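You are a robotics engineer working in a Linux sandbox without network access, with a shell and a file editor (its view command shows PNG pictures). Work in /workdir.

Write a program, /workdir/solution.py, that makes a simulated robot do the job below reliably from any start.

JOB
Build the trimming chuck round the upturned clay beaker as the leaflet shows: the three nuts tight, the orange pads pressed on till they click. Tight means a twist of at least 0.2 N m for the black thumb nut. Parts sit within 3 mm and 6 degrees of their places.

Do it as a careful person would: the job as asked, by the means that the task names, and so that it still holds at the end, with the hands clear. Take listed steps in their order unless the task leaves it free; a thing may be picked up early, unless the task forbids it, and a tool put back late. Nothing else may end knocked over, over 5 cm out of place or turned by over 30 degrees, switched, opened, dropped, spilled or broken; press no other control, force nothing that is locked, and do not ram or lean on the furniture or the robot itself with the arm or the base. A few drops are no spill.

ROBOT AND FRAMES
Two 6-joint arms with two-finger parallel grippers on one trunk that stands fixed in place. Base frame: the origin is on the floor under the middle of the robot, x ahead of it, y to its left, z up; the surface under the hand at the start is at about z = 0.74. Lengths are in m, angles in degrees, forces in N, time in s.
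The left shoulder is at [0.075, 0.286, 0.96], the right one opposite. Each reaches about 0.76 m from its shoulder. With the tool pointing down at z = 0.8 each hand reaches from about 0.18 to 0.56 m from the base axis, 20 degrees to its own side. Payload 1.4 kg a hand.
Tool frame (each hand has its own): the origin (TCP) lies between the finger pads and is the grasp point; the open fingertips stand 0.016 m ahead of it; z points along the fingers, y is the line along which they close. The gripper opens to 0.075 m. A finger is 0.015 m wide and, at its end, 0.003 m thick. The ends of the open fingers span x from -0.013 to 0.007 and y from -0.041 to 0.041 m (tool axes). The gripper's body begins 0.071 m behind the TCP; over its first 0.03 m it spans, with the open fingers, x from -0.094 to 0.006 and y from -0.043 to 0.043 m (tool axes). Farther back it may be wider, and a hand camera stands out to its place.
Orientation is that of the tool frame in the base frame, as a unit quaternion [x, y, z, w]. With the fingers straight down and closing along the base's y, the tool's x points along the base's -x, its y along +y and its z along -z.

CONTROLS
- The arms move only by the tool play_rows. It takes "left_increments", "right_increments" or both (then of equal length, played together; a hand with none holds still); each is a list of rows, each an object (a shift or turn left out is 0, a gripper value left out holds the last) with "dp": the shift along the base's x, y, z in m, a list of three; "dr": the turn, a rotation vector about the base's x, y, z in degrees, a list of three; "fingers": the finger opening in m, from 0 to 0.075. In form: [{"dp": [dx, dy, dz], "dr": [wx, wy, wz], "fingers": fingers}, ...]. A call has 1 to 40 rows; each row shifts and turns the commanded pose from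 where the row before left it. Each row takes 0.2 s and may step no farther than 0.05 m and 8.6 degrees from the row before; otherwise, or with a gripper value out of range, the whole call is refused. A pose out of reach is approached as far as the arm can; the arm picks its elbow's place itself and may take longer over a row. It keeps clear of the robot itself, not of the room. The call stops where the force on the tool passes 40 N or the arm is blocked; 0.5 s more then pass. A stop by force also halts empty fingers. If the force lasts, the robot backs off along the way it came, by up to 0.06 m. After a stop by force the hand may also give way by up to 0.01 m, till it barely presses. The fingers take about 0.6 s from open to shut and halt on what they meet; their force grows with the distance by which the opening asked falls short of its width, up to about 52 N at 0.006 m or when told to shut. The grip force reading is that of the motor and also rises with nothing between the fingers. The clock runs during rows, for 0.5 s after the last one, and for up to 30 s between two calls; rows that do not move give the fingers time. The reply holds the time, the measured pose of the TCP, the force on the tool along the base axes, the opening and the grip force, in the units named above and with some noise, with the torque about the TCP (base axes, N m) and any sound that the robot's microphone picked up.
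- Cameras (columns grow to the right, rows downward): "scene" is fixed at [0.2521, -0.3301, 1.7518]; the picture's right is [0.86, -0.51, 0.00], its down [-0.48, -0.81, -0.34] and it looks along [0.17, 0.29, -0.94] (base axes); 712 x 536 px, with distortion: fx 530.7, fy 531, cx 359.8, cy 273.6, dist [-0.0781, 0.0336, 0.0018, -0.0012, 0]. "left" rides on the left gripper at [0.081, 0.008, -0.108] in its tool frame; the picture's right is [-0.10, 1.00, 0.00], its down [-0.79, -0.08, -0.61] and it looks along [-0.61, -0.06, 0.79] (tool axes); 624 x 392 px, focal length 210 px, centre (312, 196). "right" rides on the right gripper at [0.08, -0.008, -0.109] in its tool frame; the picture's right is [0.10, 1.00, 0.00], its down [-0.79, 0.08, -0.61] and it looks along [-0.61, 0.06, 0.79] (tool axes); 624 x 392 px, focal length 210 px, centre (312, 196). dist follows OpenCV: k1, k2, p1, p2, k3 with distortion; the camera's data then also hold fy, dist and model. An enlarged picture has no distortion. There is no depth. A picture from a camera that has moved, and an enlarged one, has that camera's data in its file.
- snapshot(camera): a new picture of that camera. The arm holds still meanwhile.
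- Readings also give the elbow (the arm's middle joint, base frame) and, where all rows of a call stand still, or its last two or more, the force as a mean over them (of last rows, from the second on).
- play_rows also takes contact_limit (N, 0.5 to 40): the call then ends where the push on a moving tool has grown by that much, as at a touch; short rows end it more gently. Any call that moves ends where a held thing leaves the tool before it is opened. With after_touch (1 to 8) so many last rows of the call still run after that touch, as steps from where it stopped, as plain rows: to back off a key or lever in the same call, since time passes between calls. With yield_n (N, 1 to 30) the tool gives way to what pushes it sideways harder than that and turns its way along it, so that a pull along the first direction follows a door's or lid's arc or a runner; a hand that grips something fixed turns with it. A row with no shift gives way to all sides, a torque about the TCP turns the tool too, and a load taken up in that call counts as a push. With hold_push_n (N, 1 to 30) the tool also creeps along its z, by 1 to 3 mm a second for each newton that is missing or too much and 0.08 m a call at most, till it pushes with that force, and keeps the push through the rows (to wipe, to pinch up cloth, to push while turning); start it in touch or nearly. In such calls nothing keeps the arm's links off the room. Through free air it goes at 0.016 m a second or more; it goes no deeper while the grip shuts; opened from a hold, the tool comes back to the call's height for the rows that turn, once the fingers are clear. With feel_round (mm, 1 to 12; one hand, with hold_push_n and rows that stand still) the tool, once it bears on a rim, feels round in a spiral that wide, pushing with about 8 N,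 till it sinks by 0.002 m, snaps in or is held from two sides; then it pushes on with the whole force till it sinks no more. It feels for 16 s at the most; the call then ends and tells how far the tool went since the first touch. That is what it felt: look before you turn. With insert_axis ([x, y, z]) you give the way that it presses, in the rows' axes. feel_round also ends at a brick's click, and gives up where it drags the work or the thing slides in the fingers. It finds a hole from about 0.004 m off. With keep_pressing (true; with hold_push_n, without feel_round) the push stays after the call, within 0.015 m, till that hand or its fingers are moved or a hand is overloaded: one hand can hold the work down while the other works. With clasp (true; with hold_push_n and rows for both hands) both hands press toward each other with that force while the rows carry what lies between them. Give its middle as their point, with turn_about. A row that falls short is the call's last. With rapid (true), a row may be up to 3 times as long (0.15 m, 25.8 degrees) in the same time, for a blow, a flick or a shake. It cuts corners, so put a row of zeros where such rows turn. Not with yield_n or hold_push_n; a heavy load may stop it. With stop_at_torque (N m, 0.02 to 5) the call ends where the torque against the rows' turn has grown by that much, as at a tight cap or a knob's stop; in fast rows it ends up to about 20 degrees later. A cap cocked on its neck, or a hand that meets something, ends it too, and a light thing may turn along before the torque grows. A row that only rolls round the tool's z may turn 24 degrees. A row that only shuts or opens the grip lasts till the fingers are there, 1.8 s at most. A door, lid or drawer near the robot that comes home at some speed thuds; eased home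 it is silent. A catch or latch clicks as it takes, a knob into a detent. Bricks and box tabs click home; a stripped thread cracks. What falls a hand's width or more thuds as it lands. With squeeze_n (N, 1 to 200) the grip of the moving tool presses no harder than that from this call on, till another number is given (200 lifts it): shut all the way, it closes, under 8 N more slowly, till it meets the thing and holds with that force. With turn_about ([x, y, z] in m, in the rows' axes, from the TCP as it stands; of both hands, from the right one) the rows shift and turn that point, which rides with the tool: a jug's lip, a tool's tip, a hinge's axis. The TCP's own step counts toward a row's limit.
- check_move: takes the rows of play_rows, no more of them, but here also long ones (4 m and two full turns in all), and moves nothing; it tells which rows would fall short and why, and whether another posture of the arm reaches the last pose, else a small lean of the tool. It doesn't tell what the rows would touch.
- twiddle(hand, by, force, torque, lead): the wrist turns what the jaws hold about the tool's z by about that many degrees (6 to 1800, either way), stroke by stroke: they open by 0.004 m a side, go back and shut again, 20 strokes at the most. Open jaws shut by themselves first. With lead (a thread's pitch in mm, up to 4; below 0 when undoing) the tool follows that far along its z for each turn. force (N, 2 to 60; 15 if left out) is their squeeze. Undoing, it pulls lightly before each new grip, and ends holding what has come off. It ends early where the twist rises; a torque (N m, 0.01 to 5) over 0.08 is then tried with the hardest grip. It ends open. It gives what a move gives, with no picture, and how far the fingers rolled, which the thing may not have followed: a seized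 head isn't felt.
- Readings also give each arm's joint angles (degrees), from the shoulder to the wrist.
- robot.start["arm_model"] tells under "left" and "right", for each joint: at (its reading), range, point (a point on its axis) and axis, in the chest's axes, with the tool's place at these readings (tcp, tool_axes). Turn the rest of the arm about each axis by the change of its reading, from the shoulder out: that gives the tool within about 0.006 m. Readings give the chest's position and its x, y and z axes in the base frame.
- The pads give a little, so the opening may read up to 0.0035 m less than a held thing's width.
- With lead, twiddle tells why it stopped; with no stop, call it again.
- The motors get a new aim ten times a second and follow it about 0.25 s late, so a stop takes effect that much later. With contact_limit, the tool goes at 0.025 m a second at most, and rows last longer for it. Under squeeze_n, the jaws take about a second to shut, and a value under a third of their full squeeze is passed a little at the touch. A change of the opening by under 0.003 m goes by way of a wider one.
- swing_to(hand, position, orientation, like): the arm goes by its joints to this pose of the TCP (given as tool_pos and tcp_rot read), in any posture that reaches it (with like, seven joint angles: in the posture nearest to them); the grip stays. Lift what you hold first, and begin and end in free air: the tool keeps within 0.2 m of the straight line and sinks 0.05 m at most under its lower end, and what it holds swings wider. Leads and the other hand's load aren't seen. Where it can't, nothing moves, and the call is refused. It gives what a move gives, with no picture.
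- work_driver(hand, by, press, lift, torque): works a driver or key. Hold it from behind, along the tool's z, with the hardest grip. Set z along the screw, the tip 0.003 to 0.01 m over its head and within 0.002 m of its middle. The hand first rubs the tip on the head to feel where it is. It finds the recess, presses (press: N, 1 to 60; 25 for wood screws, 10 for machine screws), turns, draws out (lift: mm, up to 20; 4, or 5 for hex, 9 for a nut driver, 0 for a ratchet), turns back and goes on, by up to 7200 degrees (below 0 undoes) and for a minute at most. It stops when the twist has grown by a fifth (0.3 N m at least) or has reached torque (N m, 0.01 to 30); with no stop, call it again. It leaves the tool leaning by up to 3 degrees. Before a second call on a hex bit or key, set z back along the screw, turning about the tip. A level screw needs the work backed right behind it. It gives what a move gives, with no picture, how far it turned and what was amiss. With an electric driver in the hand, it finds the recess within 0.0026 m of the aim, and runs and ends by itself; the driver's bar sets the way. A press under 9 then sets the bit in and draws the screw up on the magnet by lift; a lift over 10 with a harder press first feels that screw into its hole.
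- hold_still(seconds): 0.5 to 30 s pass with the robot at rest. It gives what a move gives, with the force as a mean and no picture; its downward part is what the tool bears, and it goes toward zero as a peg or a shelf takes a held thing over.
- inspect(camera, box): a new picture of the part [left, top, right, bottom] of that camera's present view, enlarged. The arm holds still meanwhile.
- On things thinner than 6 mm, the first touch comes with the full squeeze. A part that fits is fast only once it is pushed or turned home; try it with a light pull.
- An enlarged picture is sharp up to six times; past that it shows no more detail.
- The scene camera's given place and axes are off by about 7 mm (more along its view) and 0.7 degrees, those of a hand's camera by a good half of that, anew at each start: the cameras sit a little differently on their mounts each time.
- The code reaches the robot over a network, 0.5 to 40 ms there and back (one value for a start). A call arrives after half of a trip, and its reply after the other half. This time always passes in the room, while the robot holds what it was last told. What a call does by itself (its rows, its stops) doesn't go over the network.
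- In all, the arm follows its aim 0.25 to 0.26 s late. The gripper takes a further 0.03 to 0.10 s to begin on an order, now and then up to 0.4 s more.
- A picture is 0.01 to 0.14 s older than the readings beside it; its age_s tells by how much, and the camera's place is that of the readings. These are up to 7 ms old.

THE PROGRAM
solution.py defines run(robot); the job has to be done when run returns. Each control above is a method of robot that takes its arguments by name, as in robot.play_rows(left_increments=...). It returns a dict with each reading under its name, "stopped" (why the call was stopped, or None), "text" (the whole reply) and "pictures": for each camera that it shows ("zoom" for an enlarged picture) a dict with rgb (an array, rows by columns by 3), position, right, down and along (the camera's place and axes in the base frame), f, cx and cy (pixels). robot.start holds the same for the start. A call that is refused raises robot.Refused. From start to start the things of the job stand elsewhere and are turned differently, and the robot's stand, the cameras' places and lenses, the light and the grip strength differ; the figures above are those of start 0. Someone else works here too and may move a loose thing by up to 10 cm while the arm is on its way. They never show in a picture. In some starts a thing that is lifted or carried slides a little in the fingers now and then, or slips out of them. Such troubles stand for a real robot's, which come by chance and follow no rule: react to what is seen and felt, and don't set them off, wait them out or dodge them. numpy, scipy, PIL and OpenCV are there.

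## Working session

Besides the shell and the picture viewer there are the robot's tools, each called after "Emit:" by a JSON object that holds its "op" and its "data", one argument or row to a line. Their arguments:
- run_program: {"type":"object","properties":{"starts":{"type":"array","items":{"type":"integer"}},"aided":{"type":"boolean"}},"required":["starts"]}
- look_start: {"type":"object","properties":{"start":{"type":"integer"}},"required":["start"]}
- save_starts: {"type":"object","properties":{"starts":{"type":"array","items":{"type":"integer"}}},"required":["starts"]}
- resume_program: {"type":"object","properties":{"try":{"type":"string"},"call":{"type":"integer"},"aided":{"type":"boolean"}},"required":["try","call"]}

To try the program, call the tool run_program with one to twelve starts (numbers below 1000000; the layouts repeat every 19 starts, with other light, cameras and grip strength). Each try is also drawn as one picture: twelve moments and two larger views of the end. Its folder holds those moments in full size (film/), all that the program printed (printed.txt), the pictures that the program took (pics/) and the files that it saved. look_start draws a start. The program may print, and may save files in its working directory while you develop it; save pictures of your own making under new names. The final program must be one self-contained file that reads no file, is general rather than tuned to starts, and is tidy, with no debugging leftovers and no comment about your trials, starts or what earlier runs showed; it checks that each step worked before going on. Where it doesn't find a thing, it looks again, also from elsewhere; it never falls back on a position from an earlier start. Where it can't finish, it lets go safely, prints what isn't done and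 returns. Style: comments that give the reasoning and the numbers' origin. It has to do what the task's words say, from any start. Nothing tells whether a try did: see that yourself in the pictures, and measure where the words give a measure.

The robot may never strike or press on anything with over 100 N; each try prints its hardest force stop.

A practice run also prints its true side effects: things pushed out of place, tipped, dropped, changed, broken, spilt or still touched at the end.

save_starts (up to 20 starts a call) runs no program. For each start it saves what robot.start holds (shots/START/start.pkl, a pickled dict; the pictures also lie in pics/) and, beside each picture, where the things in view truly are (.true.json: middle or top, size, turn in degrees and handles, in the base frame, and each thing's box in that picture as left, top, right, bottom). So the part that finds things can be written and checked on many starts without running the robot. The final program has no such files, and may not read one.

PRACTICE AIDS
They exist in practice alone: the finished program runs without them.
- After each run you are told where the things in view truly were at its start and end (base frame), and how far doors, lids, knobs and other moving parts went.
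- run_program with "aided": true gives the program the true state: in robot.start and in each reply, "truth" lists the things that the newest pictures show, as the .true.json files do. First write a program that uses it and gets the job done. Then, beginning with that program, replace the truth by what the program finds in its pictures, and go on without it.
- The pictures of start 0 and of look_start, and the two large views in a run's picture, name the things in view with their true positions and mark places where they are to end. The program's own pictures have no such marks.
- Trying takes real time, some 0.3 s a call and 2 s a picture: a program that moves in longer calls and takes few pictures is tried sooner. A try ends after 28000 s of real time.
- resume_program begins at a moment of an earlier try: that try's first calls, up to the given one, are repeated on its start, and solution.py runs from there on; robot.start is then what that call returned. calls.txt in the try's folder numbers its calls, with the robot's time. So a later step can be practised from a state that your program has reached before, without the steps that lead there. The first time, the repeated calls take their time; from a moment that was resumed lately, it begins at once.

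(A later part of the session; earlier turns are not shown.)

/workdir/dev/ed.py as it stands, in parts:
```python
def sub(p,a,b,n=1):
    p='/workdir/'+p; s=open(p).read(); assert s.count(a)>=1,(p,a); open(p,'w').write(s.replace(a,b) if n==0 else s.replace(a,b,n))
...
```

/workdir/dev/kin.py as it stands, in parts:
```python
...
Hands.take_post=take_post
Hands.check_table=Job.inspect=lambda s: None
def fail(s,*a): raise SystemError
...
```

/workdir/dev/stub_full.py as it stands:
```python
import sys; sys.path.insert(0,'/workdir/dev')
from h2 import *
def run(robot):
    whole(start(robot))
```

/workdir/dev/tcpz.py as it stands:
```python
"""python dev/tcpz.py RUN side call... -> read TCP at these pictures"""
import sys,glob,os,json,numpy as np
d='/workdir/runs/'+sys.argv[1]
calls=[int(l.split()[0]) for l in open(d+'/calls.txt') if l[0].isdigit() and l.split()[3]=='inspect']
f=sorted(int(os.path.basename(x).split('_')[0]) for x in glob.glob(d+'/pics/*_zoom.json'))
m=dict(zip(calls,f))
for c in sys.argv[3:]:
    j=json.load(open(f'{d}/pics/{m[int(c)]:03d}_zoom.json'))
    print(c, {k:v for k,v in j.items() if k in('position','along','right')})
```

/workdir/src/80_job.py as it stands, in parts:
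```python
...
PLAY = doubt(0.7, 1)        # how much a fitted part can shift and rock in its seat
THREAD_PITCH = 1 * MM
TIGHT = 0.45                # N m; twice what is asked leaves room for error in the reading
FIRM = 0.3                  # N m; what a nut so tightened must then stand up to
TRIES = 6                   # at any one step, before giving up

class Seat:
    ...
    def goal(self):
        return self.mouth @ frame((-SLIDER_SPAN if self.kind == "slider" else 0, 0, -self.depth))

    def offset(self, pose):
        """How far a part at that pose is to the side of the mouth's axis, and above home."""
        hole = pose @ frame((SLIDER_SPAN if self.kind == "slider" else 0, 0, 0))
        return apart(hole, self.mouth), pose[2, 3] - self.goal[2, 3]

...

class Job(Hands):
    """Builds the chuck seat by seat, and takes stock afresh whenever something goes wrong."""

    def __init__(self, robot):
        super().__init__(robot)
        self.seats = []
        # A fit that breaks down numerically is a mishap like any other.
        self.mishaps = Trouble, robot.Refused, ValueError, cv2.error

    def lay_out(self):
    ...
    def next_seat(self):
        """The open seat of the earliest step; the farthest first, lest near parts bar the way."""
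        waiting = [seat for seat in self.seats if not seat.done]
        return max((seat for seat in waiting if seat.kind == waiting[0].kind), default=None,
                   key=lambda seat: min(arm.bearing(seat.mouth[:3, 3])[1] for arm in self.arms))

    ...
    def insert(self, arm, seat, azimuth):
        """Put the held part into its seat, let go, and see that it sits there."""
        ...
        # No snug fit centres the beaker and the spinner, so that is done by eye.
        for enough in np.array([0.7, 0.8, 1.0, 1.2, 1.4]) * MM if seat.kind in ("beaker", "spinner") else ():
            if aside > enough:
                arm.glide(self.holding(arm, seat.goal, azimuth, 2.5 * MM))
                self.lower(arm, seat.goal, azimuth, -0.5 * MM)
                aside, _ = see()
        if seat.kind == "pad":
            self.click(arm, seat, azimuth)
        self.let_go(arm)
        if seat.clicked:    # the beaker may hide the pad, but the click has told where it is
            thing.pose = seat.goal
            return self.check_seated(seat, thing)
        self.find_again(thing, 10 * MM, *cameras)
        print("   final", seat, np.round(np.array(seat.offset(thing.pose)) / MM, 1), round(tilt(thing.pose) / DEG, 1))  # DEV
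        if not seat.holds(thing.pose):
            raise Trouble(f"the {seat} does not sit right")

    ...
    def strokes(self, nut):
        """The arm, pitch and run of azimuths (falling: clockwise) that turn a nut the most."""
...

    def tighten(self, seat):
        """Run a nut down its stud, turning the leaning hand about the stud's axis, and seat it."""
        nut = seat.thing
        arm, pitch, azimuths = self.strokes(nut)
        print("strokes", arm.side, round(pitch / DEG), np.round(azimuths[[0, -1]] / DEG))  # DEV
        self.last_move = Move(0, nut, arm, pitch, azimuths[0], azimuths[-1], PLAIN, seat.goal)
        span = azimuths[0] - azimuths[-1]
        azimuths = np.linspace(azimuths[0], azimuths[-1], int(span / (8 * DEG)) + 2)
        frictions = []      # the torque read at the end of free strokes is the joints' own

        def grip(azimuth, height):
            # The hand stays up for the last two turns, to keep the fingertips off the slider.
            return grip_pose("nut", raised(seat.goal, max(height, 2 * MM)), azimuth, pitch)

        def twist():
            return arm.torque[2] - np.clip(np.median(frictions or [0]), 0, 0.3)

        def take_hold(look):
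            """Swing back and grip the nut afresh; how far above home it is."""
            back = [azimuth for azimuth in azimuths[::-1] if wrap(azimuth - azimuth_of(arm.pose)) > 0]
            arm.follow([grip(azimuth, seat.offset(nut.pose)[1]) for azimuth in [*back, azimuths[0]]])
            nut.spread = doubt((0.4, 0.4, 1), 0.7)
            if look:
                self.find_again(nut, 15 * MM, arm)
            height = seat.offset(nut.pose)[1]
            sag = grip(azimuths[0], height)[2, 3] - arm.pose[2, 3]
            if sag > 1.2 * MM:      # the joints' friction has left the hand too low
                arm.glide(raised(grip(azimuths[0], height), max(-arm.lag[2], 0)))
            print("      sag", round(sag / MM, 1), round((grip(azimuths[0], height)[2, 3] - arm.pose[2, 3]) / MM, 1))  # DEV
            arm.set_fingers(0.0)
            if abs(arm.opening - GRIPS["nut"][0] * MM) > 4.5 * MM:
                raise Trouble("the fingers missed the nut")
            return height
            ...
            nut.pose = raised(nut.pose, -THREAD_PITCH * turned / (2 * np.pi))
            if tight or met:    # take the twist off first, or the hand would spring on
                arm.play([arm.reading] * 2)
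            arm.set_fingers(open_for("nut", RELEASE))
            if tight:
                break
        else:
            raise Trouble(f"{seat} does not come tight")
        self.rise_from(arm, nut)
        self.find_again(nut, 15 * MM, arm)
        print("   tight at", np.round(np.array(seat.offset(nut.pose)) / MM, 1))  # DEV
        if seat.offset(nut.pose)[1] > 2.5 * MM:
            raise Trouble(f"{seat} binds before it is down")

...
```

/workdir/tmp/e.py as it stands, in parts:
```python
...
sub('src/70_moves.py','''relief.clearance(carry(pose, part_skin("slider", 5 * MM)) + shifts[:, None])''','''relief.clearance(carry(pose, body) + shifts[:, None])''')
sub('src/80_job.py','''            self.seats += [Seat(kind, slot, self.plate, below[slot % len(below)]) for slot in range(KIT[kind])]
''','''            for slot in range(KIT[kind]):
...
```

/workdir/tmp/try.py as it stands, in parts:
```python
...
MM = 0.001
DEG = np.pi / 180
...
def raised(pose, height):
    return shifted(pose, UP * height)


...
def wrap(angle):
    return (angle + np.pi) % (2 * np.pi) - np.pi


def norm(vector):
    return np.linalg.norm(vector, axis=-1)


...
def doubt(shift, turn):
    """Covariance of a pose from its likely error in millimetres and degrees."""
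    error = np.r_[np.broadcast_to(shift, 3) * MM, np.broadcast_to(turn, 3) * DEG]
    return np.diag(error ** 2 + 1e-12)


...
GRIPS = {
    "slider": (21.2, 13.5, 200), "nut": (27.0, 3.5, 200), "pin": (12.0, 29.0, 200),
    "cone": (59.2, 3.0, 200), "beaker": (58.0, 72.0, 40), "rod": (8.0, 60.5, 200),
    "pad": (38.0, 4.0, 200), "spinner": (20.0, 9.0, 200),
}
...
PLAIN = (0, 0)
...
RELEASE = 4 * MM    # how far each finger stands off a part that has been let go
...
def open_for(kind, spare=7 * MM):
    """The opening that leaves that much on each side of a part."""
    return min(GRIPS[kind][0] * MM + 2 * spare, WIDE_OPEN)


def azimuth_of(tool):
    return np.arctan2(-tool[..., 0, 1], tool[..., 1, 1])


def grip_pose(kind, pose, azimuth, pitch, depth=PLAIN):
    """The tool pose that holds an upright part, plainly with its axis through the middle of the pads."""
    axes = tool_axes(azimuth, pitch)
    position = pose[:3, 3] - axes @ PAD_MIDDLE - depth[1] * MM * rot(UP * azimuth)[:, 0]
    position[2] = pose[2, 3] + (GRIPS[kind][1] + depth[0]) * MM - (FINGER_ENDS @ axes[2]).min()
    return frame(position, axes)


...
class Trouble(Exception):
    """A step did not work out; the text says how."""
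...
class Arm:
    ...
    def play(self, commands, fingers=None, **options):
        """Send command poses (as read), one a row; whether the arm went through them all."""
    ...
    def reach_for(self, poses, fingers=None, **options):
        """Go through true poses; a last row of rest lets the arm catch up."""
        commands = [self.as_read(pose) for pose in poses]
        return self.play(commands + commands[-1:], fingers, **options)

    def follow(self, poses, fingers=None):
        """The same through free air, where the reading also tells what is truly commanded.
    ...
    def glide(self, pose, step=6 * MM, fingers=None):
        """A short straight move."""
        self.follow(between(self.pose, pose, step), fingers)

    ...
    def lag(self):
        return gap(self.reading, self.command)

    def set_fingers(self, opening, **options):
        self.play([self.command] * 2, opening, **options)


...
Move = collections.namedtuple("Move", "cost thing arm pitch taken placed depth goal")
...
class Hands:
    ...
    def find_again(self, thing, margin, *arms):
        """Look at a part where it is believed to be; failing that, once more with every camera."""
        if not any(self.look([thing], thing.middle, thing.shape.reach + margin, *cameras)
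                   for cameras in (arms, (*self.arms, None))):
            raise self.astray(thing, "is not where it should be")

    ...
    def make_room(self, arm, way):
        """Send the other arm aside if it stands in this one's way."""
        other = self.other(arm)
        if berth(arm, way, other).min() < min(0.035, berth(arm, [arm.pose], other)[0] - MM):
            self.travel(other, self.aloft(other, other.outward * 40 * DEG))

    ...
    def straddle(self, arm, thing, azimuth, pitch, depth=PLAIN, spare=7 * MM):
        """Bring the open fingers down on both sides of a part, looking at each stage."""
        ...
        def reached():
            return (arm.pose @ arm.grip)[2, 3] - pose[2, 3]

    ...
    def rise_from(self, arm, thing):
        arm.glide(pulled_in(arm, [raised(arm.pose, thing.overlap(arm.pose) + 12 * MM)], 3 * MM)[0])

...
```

```bash
cd /workdir && python - <<'E'
import sys; sys.path.insert(0,'dev')
from ed import sub
J='src/80_job.py'
a=open(J).read()
i=a.index('    def tighten(self, seat):'); j=a.index("        self.rise_from(arm, nut)\n")
a=a[:i]+'''    def tighten(self, seat):
        """Run a nut down its stud and seat it, then try it once more with a fresh grip."""
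        nut = seat.thing
        arm, pitch, azimuths = self.strokes(nut)
        print("strokes", arm.side, round(pitch / DEG), np.round(azimuths[[0, -1]] / DEG))  # DEV
        self.last_move = Move(0, nut, arm, pitch, azimuths[0], azimuths[-1], PLAIN, seat.goal)
        turning, seems_tight = Turning(arm, seat, pitch, azimuths[0], azimuths[-1]), False
        self.straddle(arm, nut, azimuths[-1], pitch, spare=RELEASE)
        self.make_room(arm, [turning.grip(azimuth, 0) for azimuth in turning.azimuths])
        for count in range(int(12 * 2 * np.pi / np.ptp(azimuths))):     # six or seven turns are due
            turning.swing_back()
            nut.spread = doubt((0.4, 0.4, 1), 0.7)
            if seems_tight or count % 3 == 0:
                self.find_again(nut, 15 * MM, arm)
            turning.take_hold()
            tight = seems_tight and turning.resists()
            if seems_tight and not tight: print("!! not firm")  # DEV
            seems_tight = not seems_tight and turning.stroke()
            print("   stroke", count, round(turning.height / MM, 1), seems_tight, arm.torque, np.round(arm.lag / [MM, MM, MM, DEG, DEG, DEG], 1))  # DEV
            turning.let_go()
            if tight:
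                break
        else:
            raise Trouble(f"{seat} does not come tight")
'''+a[j:]
a=a.replace('''class Job(Hands):
''','''class Turning:
    """One hand at work on a nut; it leans, and swings about the stud's axis from first to last."""

    def __init__(self, arm, seat, pitch, first, last):
        self.arm, self.seat, self.pitch = arm, seat, pitch
        self.azimuths = np.linspace(first, last, int((first - last) / (8 * DEG)) + 2)
        self.frictions = []     # the torque read at the end of free strokes is the joints' own

    @property
    def height(self):
        """How far the nut is above home."""
        return self.seat.offset(self.seat.thing.pose)[1]

    @property
    def twist(self):
        return self.arm.torque[2] - np.clip(np.median(self.frictions or [0]), 0, 0.3)

    def grip(self, azimuth, height):
        """The hand stays up for the last two turns, to keep its fingertips off the slider."""
        return grip_pose("nut", raised(self.seat.goal, max(height, 2 * MM)), azimuth, self.pitch)

    def swing_back(self):
        now = azimuth_of(self.arm.pose)
        back = [azimuth for azimuth in self.azimuths[::-1] if wrap(azimuth - now) > 0]
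        self.arm.follow([self.grip(azimuth, self.height) for azimuth in [*back, self.azimuths[0]]])

    def take_hold(self):
        arm, pose = self.arm, self.grip(self.azimuths[0], self.height)
        sag = pose[2, 3] - arm.pose[2, 3]  # DEV
        if arm.pose[2, 3] < pose[2, 3] - 1.2 * MM:      # friction in the joints has left it low
            arm.glide(raised(pose, max(-arm.lag[2], 0)))
        print("      sag", round(sag / MM, 1), round((pose[2, 3] - arm.pose[2, 3]) / MM, 1))  # DEV
        arm.set_fingers(0.0)
        if abs(arm.opening - GRIPS["nut"][0] * MM) > 4.5 * MM:
            raise Trouble("the fingers missed the nut")

    def stroke(self):
        """Turn once through the azimuths; whether the full twist was met."""
        arm, azimuths, twists = self.arm, self.azimuths, []
        # A push of 3 N starts the thread; after that the hand only follows its lead.
        azimuth, height = azimuths[0], self.height - 1.5 * MM * (self.height > 4.5 * MM)
        while azimuth > azimuths[-1] and max(twists, default=0) < TIGHT:
            if not twists or twists[-1] < BEARING:
                if arm.reach_for([self.grip(a, height - THREAD_LEAD * (azimuths[0] - a))
                                  for a in azimuths[azimuths < azimuth]], stop_at_torque=0.3):
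                    self.frictions.append(arm.torque[2])
                    return False
                azimuth += min(wrap(azimuth_of(arm.pose) - azimuth), 0)
            azimuth -= 5 * DEG      # once it bears, it goes on in small steps
            arm.reach_for([self.grip(azimuth, height)] * 2)
            twists.append(self.twist)
            print("      twist", round(azimuth / DEG), round(twists[-1], 2), np.round(arm.lag[5] / DEG, 1))  # DEV
        # A weak grip slides round the nut before the full twist is reached.
        return twists[-1] >= TIGHT or sum(twist > FIRM for twist in twists) >= 5

    def resists(self):
        """Whether the nut stands up to a twist at once; if a fingertip had only caught, it would not."""
        for turn in np.arange(3, 19, 3) * DEG:
            self.arm.reach_for([self.grip(self.azimuths[0] - turn, self.height)] * 2)
            print("      firm", round(turn / DEG), round(self.twist, 2))  # DEV
            if self.twist > FIRM:
                return True
        return False

    def let_go(self):
        arm, nut, middle = self.arm, self.seat.thing, self.azimuths.mean()
        turned = self.azimuths[0] - middle - wrap(azimuth_of(arm.pose) - middle)
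        nut.pose = raised(nut.pose, -THREAD_LEAD * turned)
        if self.twist > BEARING:    # ease off first, or the hand would spring on
            arm.play([arm.reading] * 2)
        arm.set_fingers(open_for("nut", RELEASE))


class Job(Hands):
''')
open(J,'w').write(a)
sub(J,'''THREAD_PITCH = 1 * MM
TIGHT = 0.45                # N m; twice what is asked leaves room for error in the reading
FIRM = 0.3                  # N m; what a nut so tightened must then stand up to
''','''THREAD_LEAD = MM / (2 * np.pi)      # an M6 thread goes a millimetre a turn
BEARING = 0.15              # N m; more twist than this is not the joints' friction
TIGHT = 0.45                # twice what is asked, which leaves room for error in the reading
FIRM = 0.3                  # what a nut so tightened must then stand up to
''')
sub(J,'''                self.let_go(arm)
                self.next_seat().clicked = True
''','''                place = (arm.pose @ arm.grip)[:3, 3]
                min(self.seats, key=lambda seat: norm(seat.goal[:3, 3] - place)).clicked = True
                self.let_go(arm)
''')
E
sed -i 's/Job.inspect=/Job.check_seated=/; s/Hands.check_table=Job.check_seated=lambda s: None/Hands.check_table=Job.check_seated=lambda s,*a: None/' dev/kin.py; grep -n THREAD_PITCH -r src dev/*.py; python dev/build.py tmp/try.py; cat dev/h2.py | head -60; cat dev/stub_notight.py
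```

```text
tmp/try.py 2781 lines
undefined []
"""dev runner: real Job with logging"""
from h import *
import h, traceback
h.KEEP=False
def start(robot):
    robot=Count(robot); H=Job(robot); instrument(H); watch(H); return H
def watch(H):
    import lib
    find=Overview.find
    if not hasattr(Overview,'_w'):
        Overview._w=1
        def f(s,kind,*a,**k):
            n=len(s.eyes.things); find(s,kind,*a,**k)
            if s.log: print(f'  find[{s.name}]',kind,[(float(q),*map(float,p),*['lying']*int(l),*['no']*(not ok)) for q,p,l,ok in s.log[:4]])
        Overview.find=f
        sv=Hands.survey
        def g(s):
            sv(s); n=s.robot.n
            rel=s.relief().layers[0].reshape(Relief.CELLS)
            cv2.imwrite(f'M{n:04d}.png',cv2.applyColorMap(((rel-TABLE)/0.2*255).clip(0,255).astype(np.uint8),cv2.COLORMAP_JET)[130:620,130:830][::-1,::-1])
            print('MISSING',{k:n-sum(t.kind==k for t in s.things) for k,n in KIT.items() if sum(t.kind==k for t in s.things)<n},'cal',[show6(gap(a.mount,a.given_mount))[:3] for a in s.arms])
        Hands.survey=g
        ns=Job.next_seat
        def nx(s):
            seat=ns(s); print('=====',seat,'call',s.robot.n,'t',s.robot.t)
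            if seat: save(s,f's_{tag()}_{s.robot.n}')
            return seat
        Job.next_seat=nx
def tag(): return os.path.basename(os.getcwd())

def go(H,fn):
    """run fn, keeping the chatter in log.txt and printing only its tail"""
    import io,contextlib
    with open('log.txt','w',buffering=1) as f, contextlib.redirect_stdout(f):
        try: fn()
        except BaseException: traceback.print_exc(file=f)
    L=open('log.txt').read().split('\n')
    print('\n'.join(l[:170] for l in L if l.startswith('!!')))
    print('\n'.join(l[:170] for l in L[-3:]))

def whole(H,fresh=True):
    def f():
        try:
            H.build(); print('BUILT',H.robot.t)
        except H.mishaps as t:
            H.free_hands(); print('GAVE UP',repr(t))
    go(H,f)
import sys; sys.path.insert(0,'/workdir/dev')
from h2 import *
def run(robot):
    Job.tighten=lambda s,seat: None
    whole(start(robot))
```

```bash
cd /workdir && cp dev/stub_full.py solution.py
```

```text
(no output)
```

Emit:
{"op": "run_program", "data": {
  "starts": [310,312,314,315,316,317,318,319,320,321,322,329]
}}

```text
start 310: the program ran to its end; ended at 2794 s after 1939 calls; force stops 0; side effects: none; picture: runs/056_start310/film.png
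truly, at the start (base frame, m): chuck plate middle [0.583, -0.164, 0.77], turned 4.0 degrees; centre pin middle [0.541, -0.351, 0.763], turned -8.0 degrees; centring cone middle [0.407, -0.184, 0.752], turned 14.0 degrees; leather-hard beaker middle [0.398, -0.418, 0.792], turned 105.0 degrees; trimming spinner middle [0.504, -0.586, 0.749], turned -58.0 degrees; chuck slider middle [0.352, 0.117, 0.751], turned 89.0 degrees; chuck rod middle [0.304, -0.243, 0.781], turned -104.0 degrees; chuck slider middle [0.572, 0.113, 0.751], turned 116.0 degrees; chuck rod middle [0.294, -0.285, 0.781], turned -104.0 degrees; chuck slider middle [0.285, -0.067, 0.751], turned -4.0 degrees; chuck rod middle [0.284, -0.328, 0.781], turned -104.0 degrees; black thumb nut middle [0.329, 0.038, 0.747], turned -129.0 degrees; chuck pad middle [0.644, 0.021, 0.749], turned 1.0 degrees; black thumb nut middle [0.4, -0.093, 0.747], turned -85.0 degrees; chuck pad middle [0.677, 0.168, 0.749], turned 174.0 degrees; black thumb nut middle [0.556, 0.031, 0.747], turned -27.0 degrees
truly, at the end (base frame, m): chuck plate middle [0.582, -0.163, 0.77], turned 4.0 degrees; centre pin middle [0.582, -0.163, 0.785], turned 14.0 degrees; centring cone middle [0.583, -0.163, 0.788], turned 45.0 degrees; leather-hard beaker middle [0.583, -0.163, 0.828], turned 141.0 degrees; trimming spinner middle [0.584, -0.163, 0.89], turned -8.0 degrees; chuck slider middle [0.647, -0.195, 0.787], turned -26.0 degrees; chuck rod middle [0.627, -0.185, 0.816], turned -98.0 degrees; chuck slider middle [0.577, -0.092, 0.787], turned 94.0 degrees; chuck rod middle [0.541, -0.192, 0.816], turned -126.0 degrees; chuck slider middle [0.522, -0.204, 0.787], turned -146.0 degrees; chuck rod middle [0.579, -0.114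, 0.816], turned -53.0 degrees; black thumb nut middle [0.576, -0.072, 0.795], turned 151.0 degrees; chuck pad middle [0.541, -0.192, 0.848], turned -7.0 degrees; black thumb nut middle [0.665, -0.204, 0.795], turned -160.0 degrees; chuck pad middle [0.579, -0.114, 0.848], turned 103.0 degrees; black thumb nut middle [0.506, -0.215, 0.795], turned -93.0 degrees
!! lost right 0.621 0.747 [-13.6 -13.5   7.8]
!! lost left 0.786 0.9 [ 4.6 19.  -0.4]
!! lost right 0.854 0.897 [-6.  -1.3  0.8]
!! slider 1: the slider 1 will not go in
!! slider 1: the slider 1 will not go in
!! slip pad 0.31 0.5948717948717949
!! pad 3: the pad is not to be seen in the fingers
!! slip pad 0.38 0.5989304812834224
!! pad 3: the pad is not to be seen in the fingers
!! slip pad 0.57 0.5780821917808219
!! pad 3: the pad 3 has not stayed in its place
!! pad 1: the pad was not between the fingers
!! spinner: the spinner does not sit right
   seated spinner 0.6358024691358025 [ 4.1 -0.4] 0.1
BUILT 2771.9

start 312: the program ran to its end; ended at 1736 s after 1089 calls; force stops 0; side effects: none; picture: runs/056_start312/film.png
truly, at the start (base frame, m): chuck plate middle [0.497, -0.137, 0.77], turned -90.0 degrees; centre pin middle [0.592, -0.422, 0.763], turned 131.0 degrees; centring cone middle [0.518, -0.391, 0.752], turned 170.0 degrees; leather-hard beaker middle [0.651, -0.34, 0.792], turned -47.0 degrees; trimming spinner middle [0.314, -0.297, 0.749], turned 130.0 degrees; chuck slider middle [0.714, 0.113, 0.751], turned -122.0 degrees; chuck rod middle [0.425, -0.359, 0.781], turned -101.0 degrees; chuck slider middle [0.324, -0.072, 0.751], turned 36.0 degrees; chuck rod middle [0.417, -0.403, 0.781], turned -101.0 degrees; chuck slider middle [0.431, 0.108,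 0.751], turned -21.0 degrees; chuck rod middle [0.408, -0.446, 0.781], turned -101.0 degrees; black thumb nut middle [0.66, -0.239, 0.747], turned -14.0 degrees; chuck pad middle [0.528, 0.061, 0.749], turned -79.0 degrees; black thumb nut middle [0.501, 0.222, 0.747], turned 84.0 degrees; chuck pad middle [0.573, 0.143, 0.749], turned 116.0 degrees; black thumb nut middle [0.294, 0.083, 0.747], turned 144.0 degrees
truly, at the end (base frame, m): chuck plate middle [0.497, -0.137, 0.77], turned -90.0 degrees; leather-hard beaker middle [0.497, -0.136, 0.828], turned -22.0 degrees; trimming spinner middle [0.498, -0.136, 0.89], turned 125.0 degrees; chuck slider middle [0.46, -0.201, 0.787], turned -120.0 degrees; chuck slider middle [0.57, -0.138, 0.787], turned -1.0 degrees; chuck rod middle [0.472, -0.094, 0.816], turned -66.0 degrees; chuck slider middle [0.461, -0.074, 0.787], turned 119.0 degrees; chuck rod middle [0.471, -0.181, 0.816], turned -101.0 degrees; black thumb nut middle [0.45, -0.217, 0.795], turned -45.0 degrees; chuck pad middle [0.547, -0.138, 0.848], turned -125.0 degrees; black thumb nut middle [0.451, -0.057, 0.795], turned 32.0 degrees; chuck pad middle [0.473, -0.094, 0.848], turned 81.0 degrees; black thumb nut middle [0.589, -0.138, 0.795], turned 52.0 degrees; chuck pad middle [0.471, -0.181, 0.848], turned 0.0 degrees; rod block middle [0.421, -0.381, 0.752], turned -101.0 degrees; witness cone middle [0.482, 0.315, 0.764], turned -82.0 degrees
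!! lost left 0.828 0.86 [-5.9 -2.1  2.7]
!! lost left 0.852 0.881 [5.7 2.2 0.7]
!! lost left 0.868 0.9 [-0.6  0.8  1.1]
   seated spinner 0.6136363636363636 [3.2 0.2] 0.2
BUILT 1709.8

start 314: the program ran to its end; ended at 1722 s after 1241 calls; force stops 0; side effects: none; picture: runs/056_start314/film.png
truly, at the start (base frame, m): chuck plate middle [0.493, 0.352, 0.77], turned -43.0 degrees; centre pin middle [0.624, 0.051, 0.763], turned 36.0 degrees; centring cone middle [0.785, 0.238, 0.752], turned 75.0 degrees; leather-hard beaker middle [0.684, 0.136, 0.792], turned -94.0 degrees; trimming spinner middle [0.676, 0.409, 0.749], turned 126.0 degrees; chuck slider middle [0.084, 0.486, 0.751], turned 159.0 degrees; chuck rod middle [0.453, 0.119, 0.781], turned -29.0 degrees; chuck slider middle [0.353, 0.603, 0.751], turned 121.0 degrees; chuck rod middle [0.492, 0.097, 0.781], turned -29.0 degrees; chuck slider middle [0.402, 0.501, 0.751], turned 162.0 degrees; chuck rod middle [0.53, 0.075, 0.781], turned -29.0 degrees; black thumb nut middle [0.616, 0.241, 0.747], turned -163.0 degrees; chuck pad middle [0.286, 0.318, 0.749], turned -84.0 degrees; black thumb nut middle [0.168, 0.548, 0.747], turned -152.0 degrees; chuck pad middle [0.333, 0.46, 0.749], turned 63.0 degrees; black thumb nut middle [0.546, 0.574, 0.747], turned 117.0 degrees
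truly, at the end (base frame, m): chuck plate middle [0.493, 0.352, 0.77], turned -43.0 degrees; centre pin middle [0.493, 0.352, 0.785], turned 69.0 degrees; leather-hard beaker middle [0.494, 0.352, 0.828], turned -74.0 degrees; trimming spinner middle [0.495, 0.352, 0.89], turned 145.0 degrees; chuck slider middle [0.422, 0.369, 0.787], turned 166.0 degrees; chuck rod middle [0.527, 0.388, 0.816], turned 30.0 degrees; chuck slider middle [0.514, 0.282, 0.787], turned -74.0 degrees; chuck rod middle [0.508, 0.303, 0.816], turned 5.0 degrees; chuck slider middle [0.543, 0.405, 0.787], turned 47.0 degrees; chuck rod middle [0.445, 0.363, 0.816], turned -5.0 degrees; black thumb nut middle [0.556, 0.419, 0.795], turned 158.0 degrees; chuck pad middle [0.445, 0.363, 0.848], turned -49.0 degrees; black thumb nut middle [0.519, 0.264, 0.795], turned 78.0 degrees; chuck pad middle [0.527, 0.388, 0.848], turned 79.0 degrees; black thumb nut middle [0.403, 0.373, 0.795], turned 69.0 degrees; chuck pad middle [0.508, 0.303, 0.848], turned -112.0 degrees
!! lost left 0.79 0.898 [-17.6  -3.5  -1.1]
!! nut 1: the nut is not where it should be
   seated spinner 0.8682170542635659 [1.3 0.8] 0.5
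BUILT 1699.5

start 315: the program ran to its end; ended at 2180 s after 1564 calls; force stops 0; side effects: none; picture: runs/056_start315/film.png
truly, at the start (base frame, m): chuck plate middle [0.529, -0.159, 0.77], turned -93.0 degrees; centre pin middle [0.391, -0.333, 0.763], turned -113.0 degrees; centring cone middle [0.325, -0.485, 0.752], turned -57.0 degrees; leather-hard beaker middle [0.585, -0.535, 0.792], turned -40.0 degrees; trimming spinner middle [0.301, -0.268, 0.749], turned -81.0 degrees; chuck slider middle [0.307, -0.128, 0.751], turned -133.0 degrees; chuck rod middle [0.455, -0.384, 0.781], turned -99.0 degrees; chuck slider middle [0.51, 0.097, 0.751], turned 101.0 degrees; chuck rod middle [0.447, -0.428, 0.781], turned -99.0 degrees; chuck slider middle [0.298, 0.047, 0.751], turned 157.0 degrees; chuck rod middle [0.44, -0.471, 0.781], turned -99.0 degrees; black thumb nut middle [0.308, -0.046, 0.747], turned 174.0 degrees; chuck pad middle [0.54, 0.171, 0.749], turned 88.0 degrees; black thumb nut middle [0.475, 0.007, 0.747], turned 40.0 degrees; chuck pad middle [0.606, 0.1, 0.749], turned -87.0 degrees; black thumb nut middle [0.377, 0.015, 0.747], turned 153.0 degrees
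truly, at the end (base frame, m): chuck plate middle [0.529, -0.159, 0.77], turned -94.0 degrees; leather-hard beaker middle [0.53, -0.16, 0.828], turned -1.0 degrees; trimming spinner middle [0.53, -0.16, 0.89], turned -101.0 degrees; chuck slider middle [0.489, -0.22, 0.787], turned -124.0 degrees; chuck slider middle [0.603, -0.164, 0.787], turned -4.0 degrees; chuck rod middle [0.507, -0.114, 0.816], turned -60.0 degrees; chuck slider middle [0.497, -0.094, 0.787], turned 116.0 degrees; chuck rod middle [0.502, -0.201, 0.816], turned -20.0 degrees; black thumb nut middle [0.488, -0.077, 0.795], turned 107.0 degrees; chuck pad middle [0.58, -0.162, 0.848], turned -112.0 degrees; black thumb nut middle [0.479, -0.236, 0.795], turned -20.0 degrees; chuck pad middle [0.507, -0.114, 0.848], turned -118.0 degrees; black thumb nut middle [0.621, -0.165, 0.795], turned 66.0 degrees; chuck pad middle [0.502, -0.201, 0.848], turned 45.0 degrees; rod block middle [0.451, -0.406, 0.752], turned -100.0 degrees; witness cone middle [0.482, 0.315, 0.764], turned -82.0 degrees
!! lost right 0.634 0.819 [-25.1 -11.8  -3.2]
!! slider 2: the slider is not where it should be
!! note left hand out of reach, approached as far as the arm can: row 16 (row 16: the arm can't take that pose from this posture; short by 0.004 m and 0.0 degrees)
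!! pad 3: the left arm was stopped on its way
!! note left hand out of reach, approached as far as the arm can: row 12 (row 12: joint 4 at its end (1 is at the shoulder); short by 0.003 m and 0.0 degrees)
!! pad 3: the left arm was stopped on its way
!! note left hand out of reach, approached as far as the arm can: row 12 (row 12: the arm can't take that pose from this posture; short by 0.004 m and 0.0 degrees)
!! pad 3: the left arm was stopped on its way
!! note left hand out of reach, approached as far as the arm can: row 12 (row 12: the arm can't take that pose from this posture; short by 0.004 m and 0.0 degrees)
!! pad 3: the left arm was stopped on its way
   seated spinner 0.7878048780487805 [1.2 1.6] 1.2
BUILT 2159.4

start 316: the program ran to its end; ended at 2060 s after 1272 calls; force stops 0; side effects: none; picture: runs/056_start316/film.png
truly, at the start (base frame, m): chuck plate middle [0.593, -0.106, 0.77], turned -94.0 degrees; centre pin middle [0.756, -0.365, 0.763], turned 96.0 degrees; centring cone middle [0.643, -0.313, 0.752], turned -16.0 degrees; leather-hard beaker middle [0.417, -0.452, 0.792], turned -7.0 degrees; trimming spinner middle [0.642, -0.476, 0.749], turned 17.0 degrees; chuck slider middle [0.685, 0.236, 0.751], turned -179.0 degrees; chuck rod middle [0.384, -0.248, 0.781], turned -124.0 degrees; chuck slider middle [0.324, 0.023, 0.751], turned 74.0 degrees; chuck rod middle [0.359, -0.284, 0.781], turned -124.0 degrees; chuck slider middle [0.352, 0.183, 0.751], turned 112.0 degrees; chuck rod middle [0.335, -0.321, 0.781], turned -124.0 degrees; black thumb nut middle [0.555, -0.297, 0.747], turned -134.0 degrees; chuck pad middle [0.432, 0.054, 0.749], turned 123.0 degrees; black thumb nut middle [0.427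, -0.039, 0.747], turned 103.0 degrees; chuck pad middle [0.627, 0.072, 0.749], turned -81.0 degrees; black thumb nut middle [0.368, 0.257, 0.747], turned 0.0 degrees
truly, at the end (base frame, m): chuck plate middle [0.592, -0.106, 0.77], turned -94.0 degrees; centring cone middle [0.592, -0.105, 0.788], turned 39.0 degrees; leather-hard beaker middle [0.593, -0.106, 0.828], turned 38.0 degrees; trimming spinner middle [0.593, -0.106, 0.89], turned 52.0 degrees; chuck slider middle [0.552, -0.166, 0.787], turned -124.0 degrees; chuck rod middle [0.643, -0.109, 0.816], turned -22.0 degrees; chuck slider middle [0.666, -0.11, 0.787], turned -4.0 degrees; chuck rod middle [0.571, -0.061, 0.816], turned -119.0 degrees; chuck slider middle [0.561, -0.041, 0.787], turned 116.0 degrees; chuck rod middle [0.565, -0.147, 0.816], turned -34.0 degrees; black thumb nut middle [0.552, -0.023, 0.795], turned -156.0 degrees; chuck pad middle [0.643, -0.109, 0.848], turned 77.0 degrees; black thumb nut middle [0.684, -0.112, 0.795], turned 35.0 degrees; chuck pad middle [0.565, -0.147, 0.848], turned -56.0 degrees; black thumb nut middle [0.541, -0.182, 0.795], turned -108.0 degrees; chuck pad middle [0.571, -0.061, 0.848], turned 120.0 degrees
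!! lost right 0.692 0.797 [-12.4  -7.5   3.9]
!! the last look: the nut 3 has not stayed in its place
   seated spinner 0.8023255813953488 [ 2.7 -1.1] 0.4
BUILT 2039.0

start 317: the program ran to its end; ended at 2056 s after 1451 calls; force stops 0; side effects: none; picture: runs/056_start317/film.png
truly, at the start (base frame, m): chuck plate middle [0.572, -0.12, 0.77], turned -89.0 degrees; centre pin middle [0.52, -0.34, 0.763], turned 6.0 degrees; centring cone middle [0.324, -0.16, 0.752], turned 128.0 degrees; leather-hard beaker middle [0.716, -0.382, 0.792], turned -78.0 degrees; trimming spinner middle [0.362, -0.434, 0.749], turned 81.0 degrees; chuck slider middle [0.269, 0.072, 0.751], turned -86.0 degrees; chuck rod middle [0.475, -0.318, 0.781], turned -90.0 degrees; chuck slider middle [0.648, 0.177, 0.751], turned 53.0 degrees; chuck rod middle [0.475, -0.362, 0.781], turned -90.0 degrees; chuck slider middle [0.411, 0.154, 0.751], turned 137.0 degrees; chuck rod middle [0.475, -0.406, 0.781], turned -90.0 degrees; black thumb nut middle [0.388, 0.062, 0.747], turned -99.0 degrees; chuck pad middle [0.362, -0.06, 0.749], turned 39.0 degrees; black thumb nut middle [0.444, 0.031, 0.747], turned 83.0 degrees; chuck pad middle [0.669, 0.058, 0.749], turned -148.0 degrees; black thumb nut middle [0.563, 0.148, 0.747], turned 105.0 degrees
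truly, at the end (base frame, m): chuck plate middle [0.572, -0.12, 0.77], turned -89.0 degrees; centre pin middle [0.572, -0.119, 0.785], turned 30.0 degrees; centring cone middle [0.573, -0.119, 0.788], turned 138.0 degrees; leather-hard beaker middle [0.573, -0.119, 0.828], turned -23.0 degrees; trimming spinner middle [0.572, -0.119, 0.89], turned 131.0 degrees; chuck slider middle [0.535, -0.057, 0.787], turned 121.0 degrees; chuck slider middle [0.537, -0.184, 0.787], turned -119.0 degrees; chuck rod middle [0.546, -0.077, 0.816], turned -50.0 degrees; chuck slider middle [0.645, -0.118, 0.787], turned 1.0 degrees; chuck rod middle [0.548, -0.164, 0.816], turned -20.0 degrees; black thumb nut middle [0.664, -0.118, 0.795], turned -180.0 degrees; chuck pad middle [0.623, -0.118, 0.848], turned -1.0 degrees; black thumb nut middle [0.525, -0.041, 0.795], turned 24.0 degrees; chuck pad middle [0.548, -0.164, 0.848], turned -148.0 degrees; black thumb nut middle [0.528, -0.2, 0.795], turned -6.0 degrees; chuck pad middle [0.546, -0.077, 0.848], turned -115.0 degrees
!! beaker: the beaker is not where it should be
   seated spinner 0.8753709198813057 [1.4 0.8] 0.3
BUILT 2035.8

start 318: the program ran to its end; ended at 1744 s after 1097 calls; force stops 0; side effects: none; picture: runs/056_start318/film.png
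truly, at the start (base frame, m): chuck plate middle [0.536, -0.113, 0.77], turned -91.0 degrees; centre pin middle [0.583, -0.259, 0.763], turned -143.0 degrees; centring cone middle [0.52, -0.307, 0.752], turned -90.0 degrees; leather-hard beaker middle [0.538, -0.414, 0.792], turned 78.0 degrees; trimming spinner middle [0.651, -0.277, 0.749], turned 141.0 degrees; chuck slider middle [0.488, 0.155, 0.751], turned -178.0 degrees; chuck rod middle [0.372, -0.25, 0.781], turned -89.0 degrees; chuck slider middle [0.416, 0.034, 0.751], turned -1.0 degrees; chuck rod middle [0.373, -0.294, 0.781], turned -89.0 degrees; chuck slider middle [0.278, 0.073, 0.751], turned -170.0 degrees; chuck rod middle [0.374, -0.338, 0.781], turned -89.0 degrees; black thumb nut middle [0.358, -0.071, 0.747], turned -64.0 degrees; chuck pad middle [0.71, 0.151, 0.749], turned 109.0 degrees; black thumb nut middle [0.673, 0.039, 0.747], turned -155.0 degrees; chuck pad middle [0.489, 0.071, 0.749], turned -105.0 degrees; black thumb nut middle [0.341, 0.161, 0.747], turned -114.0 degrees
truly, at the end (base frame, m): chuck plate middle [0.535, -0.113, 0.77], turned -91.0 degrees; centre pin middle [0.535, -0.112, 0.785], turned -120.0 degrees; centring cone middle [0.535, -0.113, 0.788], turned 15.0 degrees; leather-hard beaker middle [0.535, -0.113, 0.828], turned 113.0 degrees; trimming spinner middle [0.537, -0.113, 0.89], turned 167.0 degrees; chuck slider middle [0.497, -0.175, 0.787], turned -121.0 degrees; chuck rod middle [0.51, -0.156, 0.816], turned -41.0 degrees; chuck slider middle [0.609, -0.114, 0.787], turned -1.0 degrees; chuck rod middle [0.512, -0.07, 0.816], turned -65.0 degrees; chuck slider middle [0.501, -0.049, 0.787], turned 118.0 degrees; chuck rod middle [0.586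, -0.114, 0.816], turned -79.0 degrees; black thumb nut middle [0.491, -0.032, 0.795], turned -110.0 degrees; chuck pad middle [0.51, -0.156, 0.848], turned 84.0 degrees; black thumb nut middle [0.488, -0.191, 0.795], turned 137.0 degrees; chuck pad middle [0.586, -0.114, 0.848], turned -146.0 degrees; black thumb nut middle [0.627, -0.115, 0.795], turned 163.0 degrees
!! lost right 0.795 0.869 [-11.2 -10.    2.3]
   seated spinner 0.9046242774566474 [1.  0.8] 0.4
BUILT 1717.7

start 319: the program ran to its end; ended at 1714 s after 1048 calls; force stops 0; side effects: none; picture: runs/056_start319/film.png
truly, at the start (base frame, m): chuck plate middle [0.513, -0.115, 0.77], turned -90.0 degrees; centre pin middle [0.62, -0.441, 0.763], turned -91.0 degrees; centring cone middle [0.553, -0.391, 0.752], turned 126.0 degrees; leather-hard beaker middle [0.283, -0.204, 0.792], turned -113.0 degrees; trimming spinner middle [0.517, -0.301, 0.749], turned 47.0 degrees; chuck slider middle [0.538, 0.213, 0.751], turned 161.0 degrees; chuck rod middle [0.431, -0.306, 0.781], turned -89.0 degrees; chuck slider middle [0.569, 0.119, 0.751], turned 37.0 degrees; chuck rod middle [0.432, -0.35, 0.781], turned -89.0 degrees; chuck slider middle [0.324, 0.154, 0.751], turned -45.0 degrees; chuck rod middle [0.433, -0.394, 0.781], turned -89.0 degrees; black thumb nut middle [0.304, -0.022, 0.747], turned 35.0 degrees; chuck pad middle [0.319, -0.112, 0.749], turned 64.0 degrees; black thumb nut middle [0.421, 0.049, 0.747], turned -151.0 degrees; chuck pad middle [0.666, -0.016, 0.749], turned -59.0 degrees; black thumb nut middle [0.756, 0.166, 0.747], turned 17.0 degrees
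truly, at the end (base frame, m): chuck plate middle [0.513, -0.115, 0.77], turned -90.0 degrees; leather-hard beaker middle [0.513, -0.115, 0.828], turned -138.0 degrees; trimming spinner middle [0.513, -0.115, 0.89], turned 72.0 degrees; chuck slider middle [0.477, -0.051, 0.787], turned 119.0 degrees; chuck rod middle [0.488, -0.072, 0.816], turned -59.0 degrees; chuck slider middle [0.586, -0.115, 0.787], turned -1.0 degrees; chuck slider middle [0.477, -0.177, 0.787], turned -120.0 degrees; chuck rod middle [0.488, -0.158, 0.816], turned -24.0 degrees; black thumb nut middle [0.467, -0.035, 0.795], turned -34.0 degrees; chuck pad middle [0.564, -0.115, 0.848], turned 23.0 degrees; black thumb nut middle [0.605, -0.115, 0.795], turned 126.0 degrees; chuck pad middle [0.488, -0.158, 0.848], turned -49.0 degrees; black thumb nut middle [0.466, -0.194, 0.795], turned -62.0 degrees; chuck pad middle [0.488, -0.072, 0.848], turned -131.0 degrees; rod block middle [0.431, -0.328, 0.752], turned -89.0 degrees; witness cone middle [0.482, 0.365, 0.764], turned -82.0 degrees
!! note the left forearm leant on something, up to 4 N
   seated spinner 0.9395465994962217 [0.4 0.6] 0.4
BUILT 1688.9

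start 320: the program ran to its end; ended at 1837 s after 1251 calls; force stops 0; side effects: none; picture: runs/056_start320/film.png
truly, at the start (base frame, m): chuck plate middle [0.585, -0.265, 0.77], turned 88.0 degrees; centre pin middle [0.442, -0.193, 0.763], turned -85.0 degrees; centring cone middle [0.323, -0.542, 0.752], turned 165.0 degrees; leather-hard beaker middle [0.567, -0.494, 0.792], turned 92.0 degrees; trimming spinner middle [0.325, -0.444, 0.749], turned 172.0 degrees; chuck slider middle [0.517, 0.017, 0.751], turned -107.0 degrees; chuck rod middle [0.425, -0.418, 0.781], turned -90.0 degrees; chuck slider middle [0.45, -0.075, 0.751], turned 130.0 degrees; chuck rod middle [0.425, -0.462, 0.781], turned -90.0 degrees; chuck slider middle [0.234, -0.024, 0.751], turned -30.0 degrees; chuck rod middle [0.425, -0.506, 0.781], turned -90.0 degrees; black thumb nut middle [0.365, -0.28, 0.747], turned -106.0 degrees; chuck pad middle [0.637, 0.057, 0.749], turned -95.0 degrees; black thumb nut middle [0.371, 0.151, 0.747], turned 145.0 degrees; chuck pad middle [0.346, -0.142, 0.749], turned -140.0 degrees; black thumb nut middle [0.443, 0.008, 0.747], turned 91.0 degrees
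truly, at the end (base frame, m): chuck plate middle [0.584, -0.265, 0.77], turned 89.0 degrees; centre pin middle [0.584, -0.265, 0.785], turned -96.0 degrees; leather-hard beaker middle [0.585, -0.266, 0.828], turned 118.0 degrees; trimming spinner middle [0.584, -0.265, 0.89], turned -148.0 degrees; chuck slider middle [0.62, -0.329, 0.787], turned -61.0 degrees; chuck rod middle [0.611, -0.221, 0.816], turned -106.0 degrees; chuck slider middle [0.623, -0.202, 0.787], turned 58.0 degrees; chuck rod middle [0.533, -0.263, 0.816], turned -65.0 degrees; chuck slider middle [0.511, -0.263, 0.787], turned 178.0 degrees; chuck rod middle [0.609, -0.309, 0.816], turned -19.0 degrees; black thumb nut middle [0.628, -0.345, 0.795], turned -160.0 degrees; chuck pad middle [0.533, -0.263, 0.848], turned -131.0 degrees; black thumb nut middle [0.492, -0.262, 0.795], turned 59.0 degrees; chuck pad middle [0.611, -0.221, 0.848], turned -114.0 degrees; black thumb nut middle [0.632, -0.186, 0.795], turned 15.0 degrees; chuck pad middle [0.609, -0.309, 0.848], turned 40.0 degrees
!! lost right 0.786 0.848 [ 1.4  5.2 -1.2]
!! slider 3: the slider is not where it should be
!! lost left 0.89 0.913 [-1.6  2.4 -2.7]
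   seated spinner 0.9516129032258065 [0.4 0.6] 0.5
BUILT 1816.5

start 321: the program ran to its end; ended at 2114 s after 1358 calls; force stops 3, the hardest at 40 N; side effects: none; picture: runs/056_start321/film.png
truly, at the start (base frame, m): chuck plate middle [0.624, -0.154, 0.77], turned 90.0 degrees; centre pin middle [0.423, -0.143, 0.763], turned -115.0 degrees; centring cone middle [0.482, -0.49, 0.752], turned 44.0 degrees; leather-hard beaker middle [0.306, -0.252, 0.792], turned 59.0 degrees; trimming spinner middle [0.699, -0.332, 0.749], turned -21.0 degrees; chuck slider middle [0.371, 0.202, 0.751], turned 143.0 degrees; chuck rod middle [0.475, -0.263, 0.781], turned -89.0 degrees; chuck slider middle [0.691, 0.018, 0.751], turned -73.0 degrees; chuck rod middle [0.475, -0.307, 0.781], turned -89.0 degrees; chuck slider middle [0.42, 0.01, 0.751], turned -90.0 degrees; chuck rod middle [0.476, -0.351, 0.781], turned -89.0 degrees; black thumb nut middle [0.586, 0.179, 0.747], turned 152.0 degrees; chuck pad middle [0.619, 0.099, 0.749], turned 59.0 degrees; black thumb nut middle [0.271, 0.013, 0.747], turned -12.0 degrees; chuck pad middle [0.616, 0.011, 0.749], turned -150.0 degrees; black thumb nut middle [0.541, 0.075, 0.747], turned -44.0 degrees
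truly, at the end (base frame, m): chuck plate middle [0.624, -0.153, 0.77], turned 90.0 degrees; centre pin middle [0.624, -0.153, 0.785], turned -112.0 degrees; centring cone middle [0.624, -0.152, 0.788], turned 68.0 degrees; leather-hard beaker middle [0.624, -0.151, 0.828], turned 20.0 degrees; trimming spinner middle [0.624, -0.151, 0.89], turned -1.0 degrees; chuck slider middle [0.661, -0.091, 0.787], turned 60.0 degrees; chuck rod middle [0.65, -0.11, 0.816], turned -110.0 degrees; chuck slider middle [0.551, -0.153, 0.787], turned 180.0 degrees; chuck rod middle [0.649, -0.197, 0.816], turned -44.0 degrees; chuck slider middle [0.66, -0.216, 0.787], turned -61.0 degrees; chuck rod middle [0.574, -0.153, 0.816], turned -79.0 degrees; black thumb nut middle [0.532, -0.153, 0.795], turned 61.0 degrees; chuck pad middle [0.649, -0.197, 0.848], turned 114.0 degrees; black thumb nut middle [0.669, -0.233, 0.795], turned -148.0 degrees; chuck pad middle [0.574, -0.153, 0.848], turned -165.0 degrees; black thumb nut middle [0.671, -0.074, 0.795], turned -113.0 degrees
!! lost left 0.681 0.804 [ 0.3 16.7  4.1]
!! note stopped in row 6 (right hand): the force on the tool passed its limit at 40 N (the readings are from after the stop); the commanded pose is now the measured one
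!! nut 1: the right arm was stopped on its way
!! note stopped in row 32 (right hand): the force on the tool passed its limit at 40 N (the readings are from after the stop); the commanded pose is now the measured one
!! pad 3: the right arm was stopped on its way
!! note stopped in row 7 (right hand): the force on the tool passed its limit at 40 N (the readings are from after the stop); the commanded pose is now the measured one
   seated spinner 0.9034749034749034 [1.3 0.7] 1.2
BUILT 2092.9

start 322: the program ran to its end; ended at 1913 s after 1178 calls; force stops 0; side effects: none; picture: runs/056_start322/film.png
truly, at the start (base frame, m): chuck plate middle [0.575, -0.121, 0.77], turned -87.0 degrees; centre pin middle [0.295, -0.28, 0.763], turned -166.0 degrees; centring cone middle [0.746, -0.375, 0.752], turned -86.0 degrees; leather-hard beaker middle [0.494, -0.51, 0.792], turned -37.0 degrees; trimming spinner middle [0.74, -0.047, 0.749], turned 124.0 degrees; chuck slider middle [0.408, 0.252, 0.751], turned 87.0 degrees; chuck rod middle [0.469, -0.335, 0.781], turned -88.0 degrees; chuck slider middle [0.342, 0.073, 0.751], turned 53.0 degrees; chuck rod middle [0.471, -0.379, 0.781], turned -88.0 degrees; chuck slider middle [0.407, -0.175, 0.751], turned -169.0 degrees; chuck rod middle [0.473, -0.423, 0.781], turned -88.0 degrees; black thumb nut middle [0.595, 0.205, 0.747], turned -11.0 degrees; chuck pad middle [0.513, 0.098, 0.749], turned -159.0 degrees; black thumb nut middle [0.356, 0.171, 0.747], turned -62.0 degrees; chuck pad middle [0.627, 0.1, 0.749], turned -44.0 degrees; black thumb nut middle [0.582, 0.031, 0.747], turned -19.0 degrees
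truly, at the end (base frame, m): chuck plate middle [0.575, -0.121, 0.77], turned -88.0 degrees; centring cone middle [0.576, -0.121, 0.788], turned -15.0 degrees; leather-hard beaker middle [0.576, -0.122, 0.828], turned 8.0 degrees; trimming spinner middle [0.576, -0.122, 0.89], turned 104.0 degrees; chuck slider middle [0.541, -0.185, 0.787], turned -118.0 degrees; chuck slider middle [0.648, -0.118, 0.787], turned 2.0 degrees; chuck rod middle [0.548, -0.079, 0.816], turned -58.0 degrees; chuck slider middle [0.536, -0.06, 0.787], turned 122.0 degrees; chuck rod middle [0.552, -0.165, 0.816], turned -19.0 degrees; black thumb nut middle [0.526, -0.043, 0.795], turned -82.0 degrees; chuck pad middle [0.548, -0.079, 0.848], turned 176.0 degrees; black thumb nut middle [0.667, -0.117, 0.795], turned -152.0 degrees; chuck pad middle [0.552, -0.165, 0.848], turned -24.0 degrees; black thumb nut middle [0.532, -0.202, 0.795], turned -45.0 degrees; chuck pad middle [0.626, -0.119, 0.848], turned -123.0 degrees; rod block middle [0.47, -0.357, 0.752], turned -88.0 degrees

   seated spinner 0.9133858267716536 [0.8 0.8] 0.5
BUILT 1892.0

start 329: the program ran to its end; ended at 2875 s after 1833 calls; force stops 0; side effects: none; picture: runs/056_start329/film.png
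truly, at the start (base frame, m): chuck plate middle [0.583, -0.164, 0.77], turned 4.0 degrees; centre pin middle [0.541, -0.351, 0.763], turned -8.0 degrees; centring cone middle [0.407, -0.184, 0.752], turned 14.0 degrees; leather-hard beaker middle [0.398, -0.418, 0.792], turned 105.0 degrees; trimming spinner middle [0.504, -0.586, 0.749], turned -58.0 degrees; chuck slider middle [0.352, 0.117, 0.751], turned 89.0 degrees; chuck rod middle [0.304, -0.243, 0.781], turned -104.0 degrees; chuck slider middle [0.572, 0.113, 0.751], turned 116.0 degrees; chuck rod middle [0.294, -0.285, 0.781], turned -104.0 degrees; chuck slider middle [0.285, -0.067, 0.751], turned -4.0 degrees; chuck rod middle [0.284, -0.328, 0.781], turned -104.0 degrees; black thumb nut middle [0.329, 0.038, 0.747], turned -129.0 degrees; chuck pad middle [0.644, 0.021, 0.749], turned 1.0 degrees; black thumb nut middle [0.4, -0.093, 0.747], turned -85.0 degrees; chuck pad middle [0.677, 0.168, 0.749], turned 174.0 degrees; black thumb nut middle [0.556, 0.031, 0.747], turned -27.0 degrees
truly, at the end (base frame, m): chuck plate middle [0.582, -0.164, 0.77], turned 4.0 degrees; centre pin middle [0.583, -0.164, 0.785], turned 12.0 degrees; centring cone middle [0.583, -0.165, 0.788], turned 43.0 degrees; leather-hard beaker middle [0.583, -0.166, 0.828], turned 133.0 degrees; trimming spinner middle [0.504, -0.586, 0.749], turned -58.0 degrees; chuck slider middle [0.648, -0.196, 0.787], turned -26.0 degrees; chuck slider middle [0.578, -0.091, 0.787], turned 95.0 degrees; chuck rod middle [0.308, 0.01, 0.752], turned -140.0 degrees; chuck slider middle [0.522, -0.205, 0.787], turned -146.0 degrees; chuck rod middle [0.541, -0.192, 0.816], turned -129.0 degrees; black thumb nut middle [0.665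, -0.205, 0.795], turned 140.0 degrees; chuck pad middle [0.288, 0.034, 0.76], turned -2.0 degrees; black thumb nut middle [0.576, -0.072, 0.795], turned -138.0 degrees; chuck pad middle [0.403, -0.028, 0.749], turned 155.0 degrees; black thumb nut middle [0.506, -0.215, 0.795], turned -97.0 degrees; chuck pad middle [0.628, -0.186, 0.848], turned 21.0 degrees
!! lost right 0.863 0.891 [2.3 2.6 0. ]
!! pad 1: the pad 1 did not click
!! slip pad 0.56 0.9025974025974026
!! pad 1: the pad has shifted in the fingers
!! pad 1: the pad 1 did not click
!! pad 1: the pad 1 did not click
!! pad 1: the pad 1 did not click
!! pad 1: the pad 1 did not click
[1832] look {'pad': 0.89} ld[-0.2  -0.3  -0.89 -0.04 -0.26 -0.24] padd[-0.47  0.29  0.36 -0.03 -0.08  4.15]
GAVE UP Trouble('pad 1: the pad 1 did not click')
```

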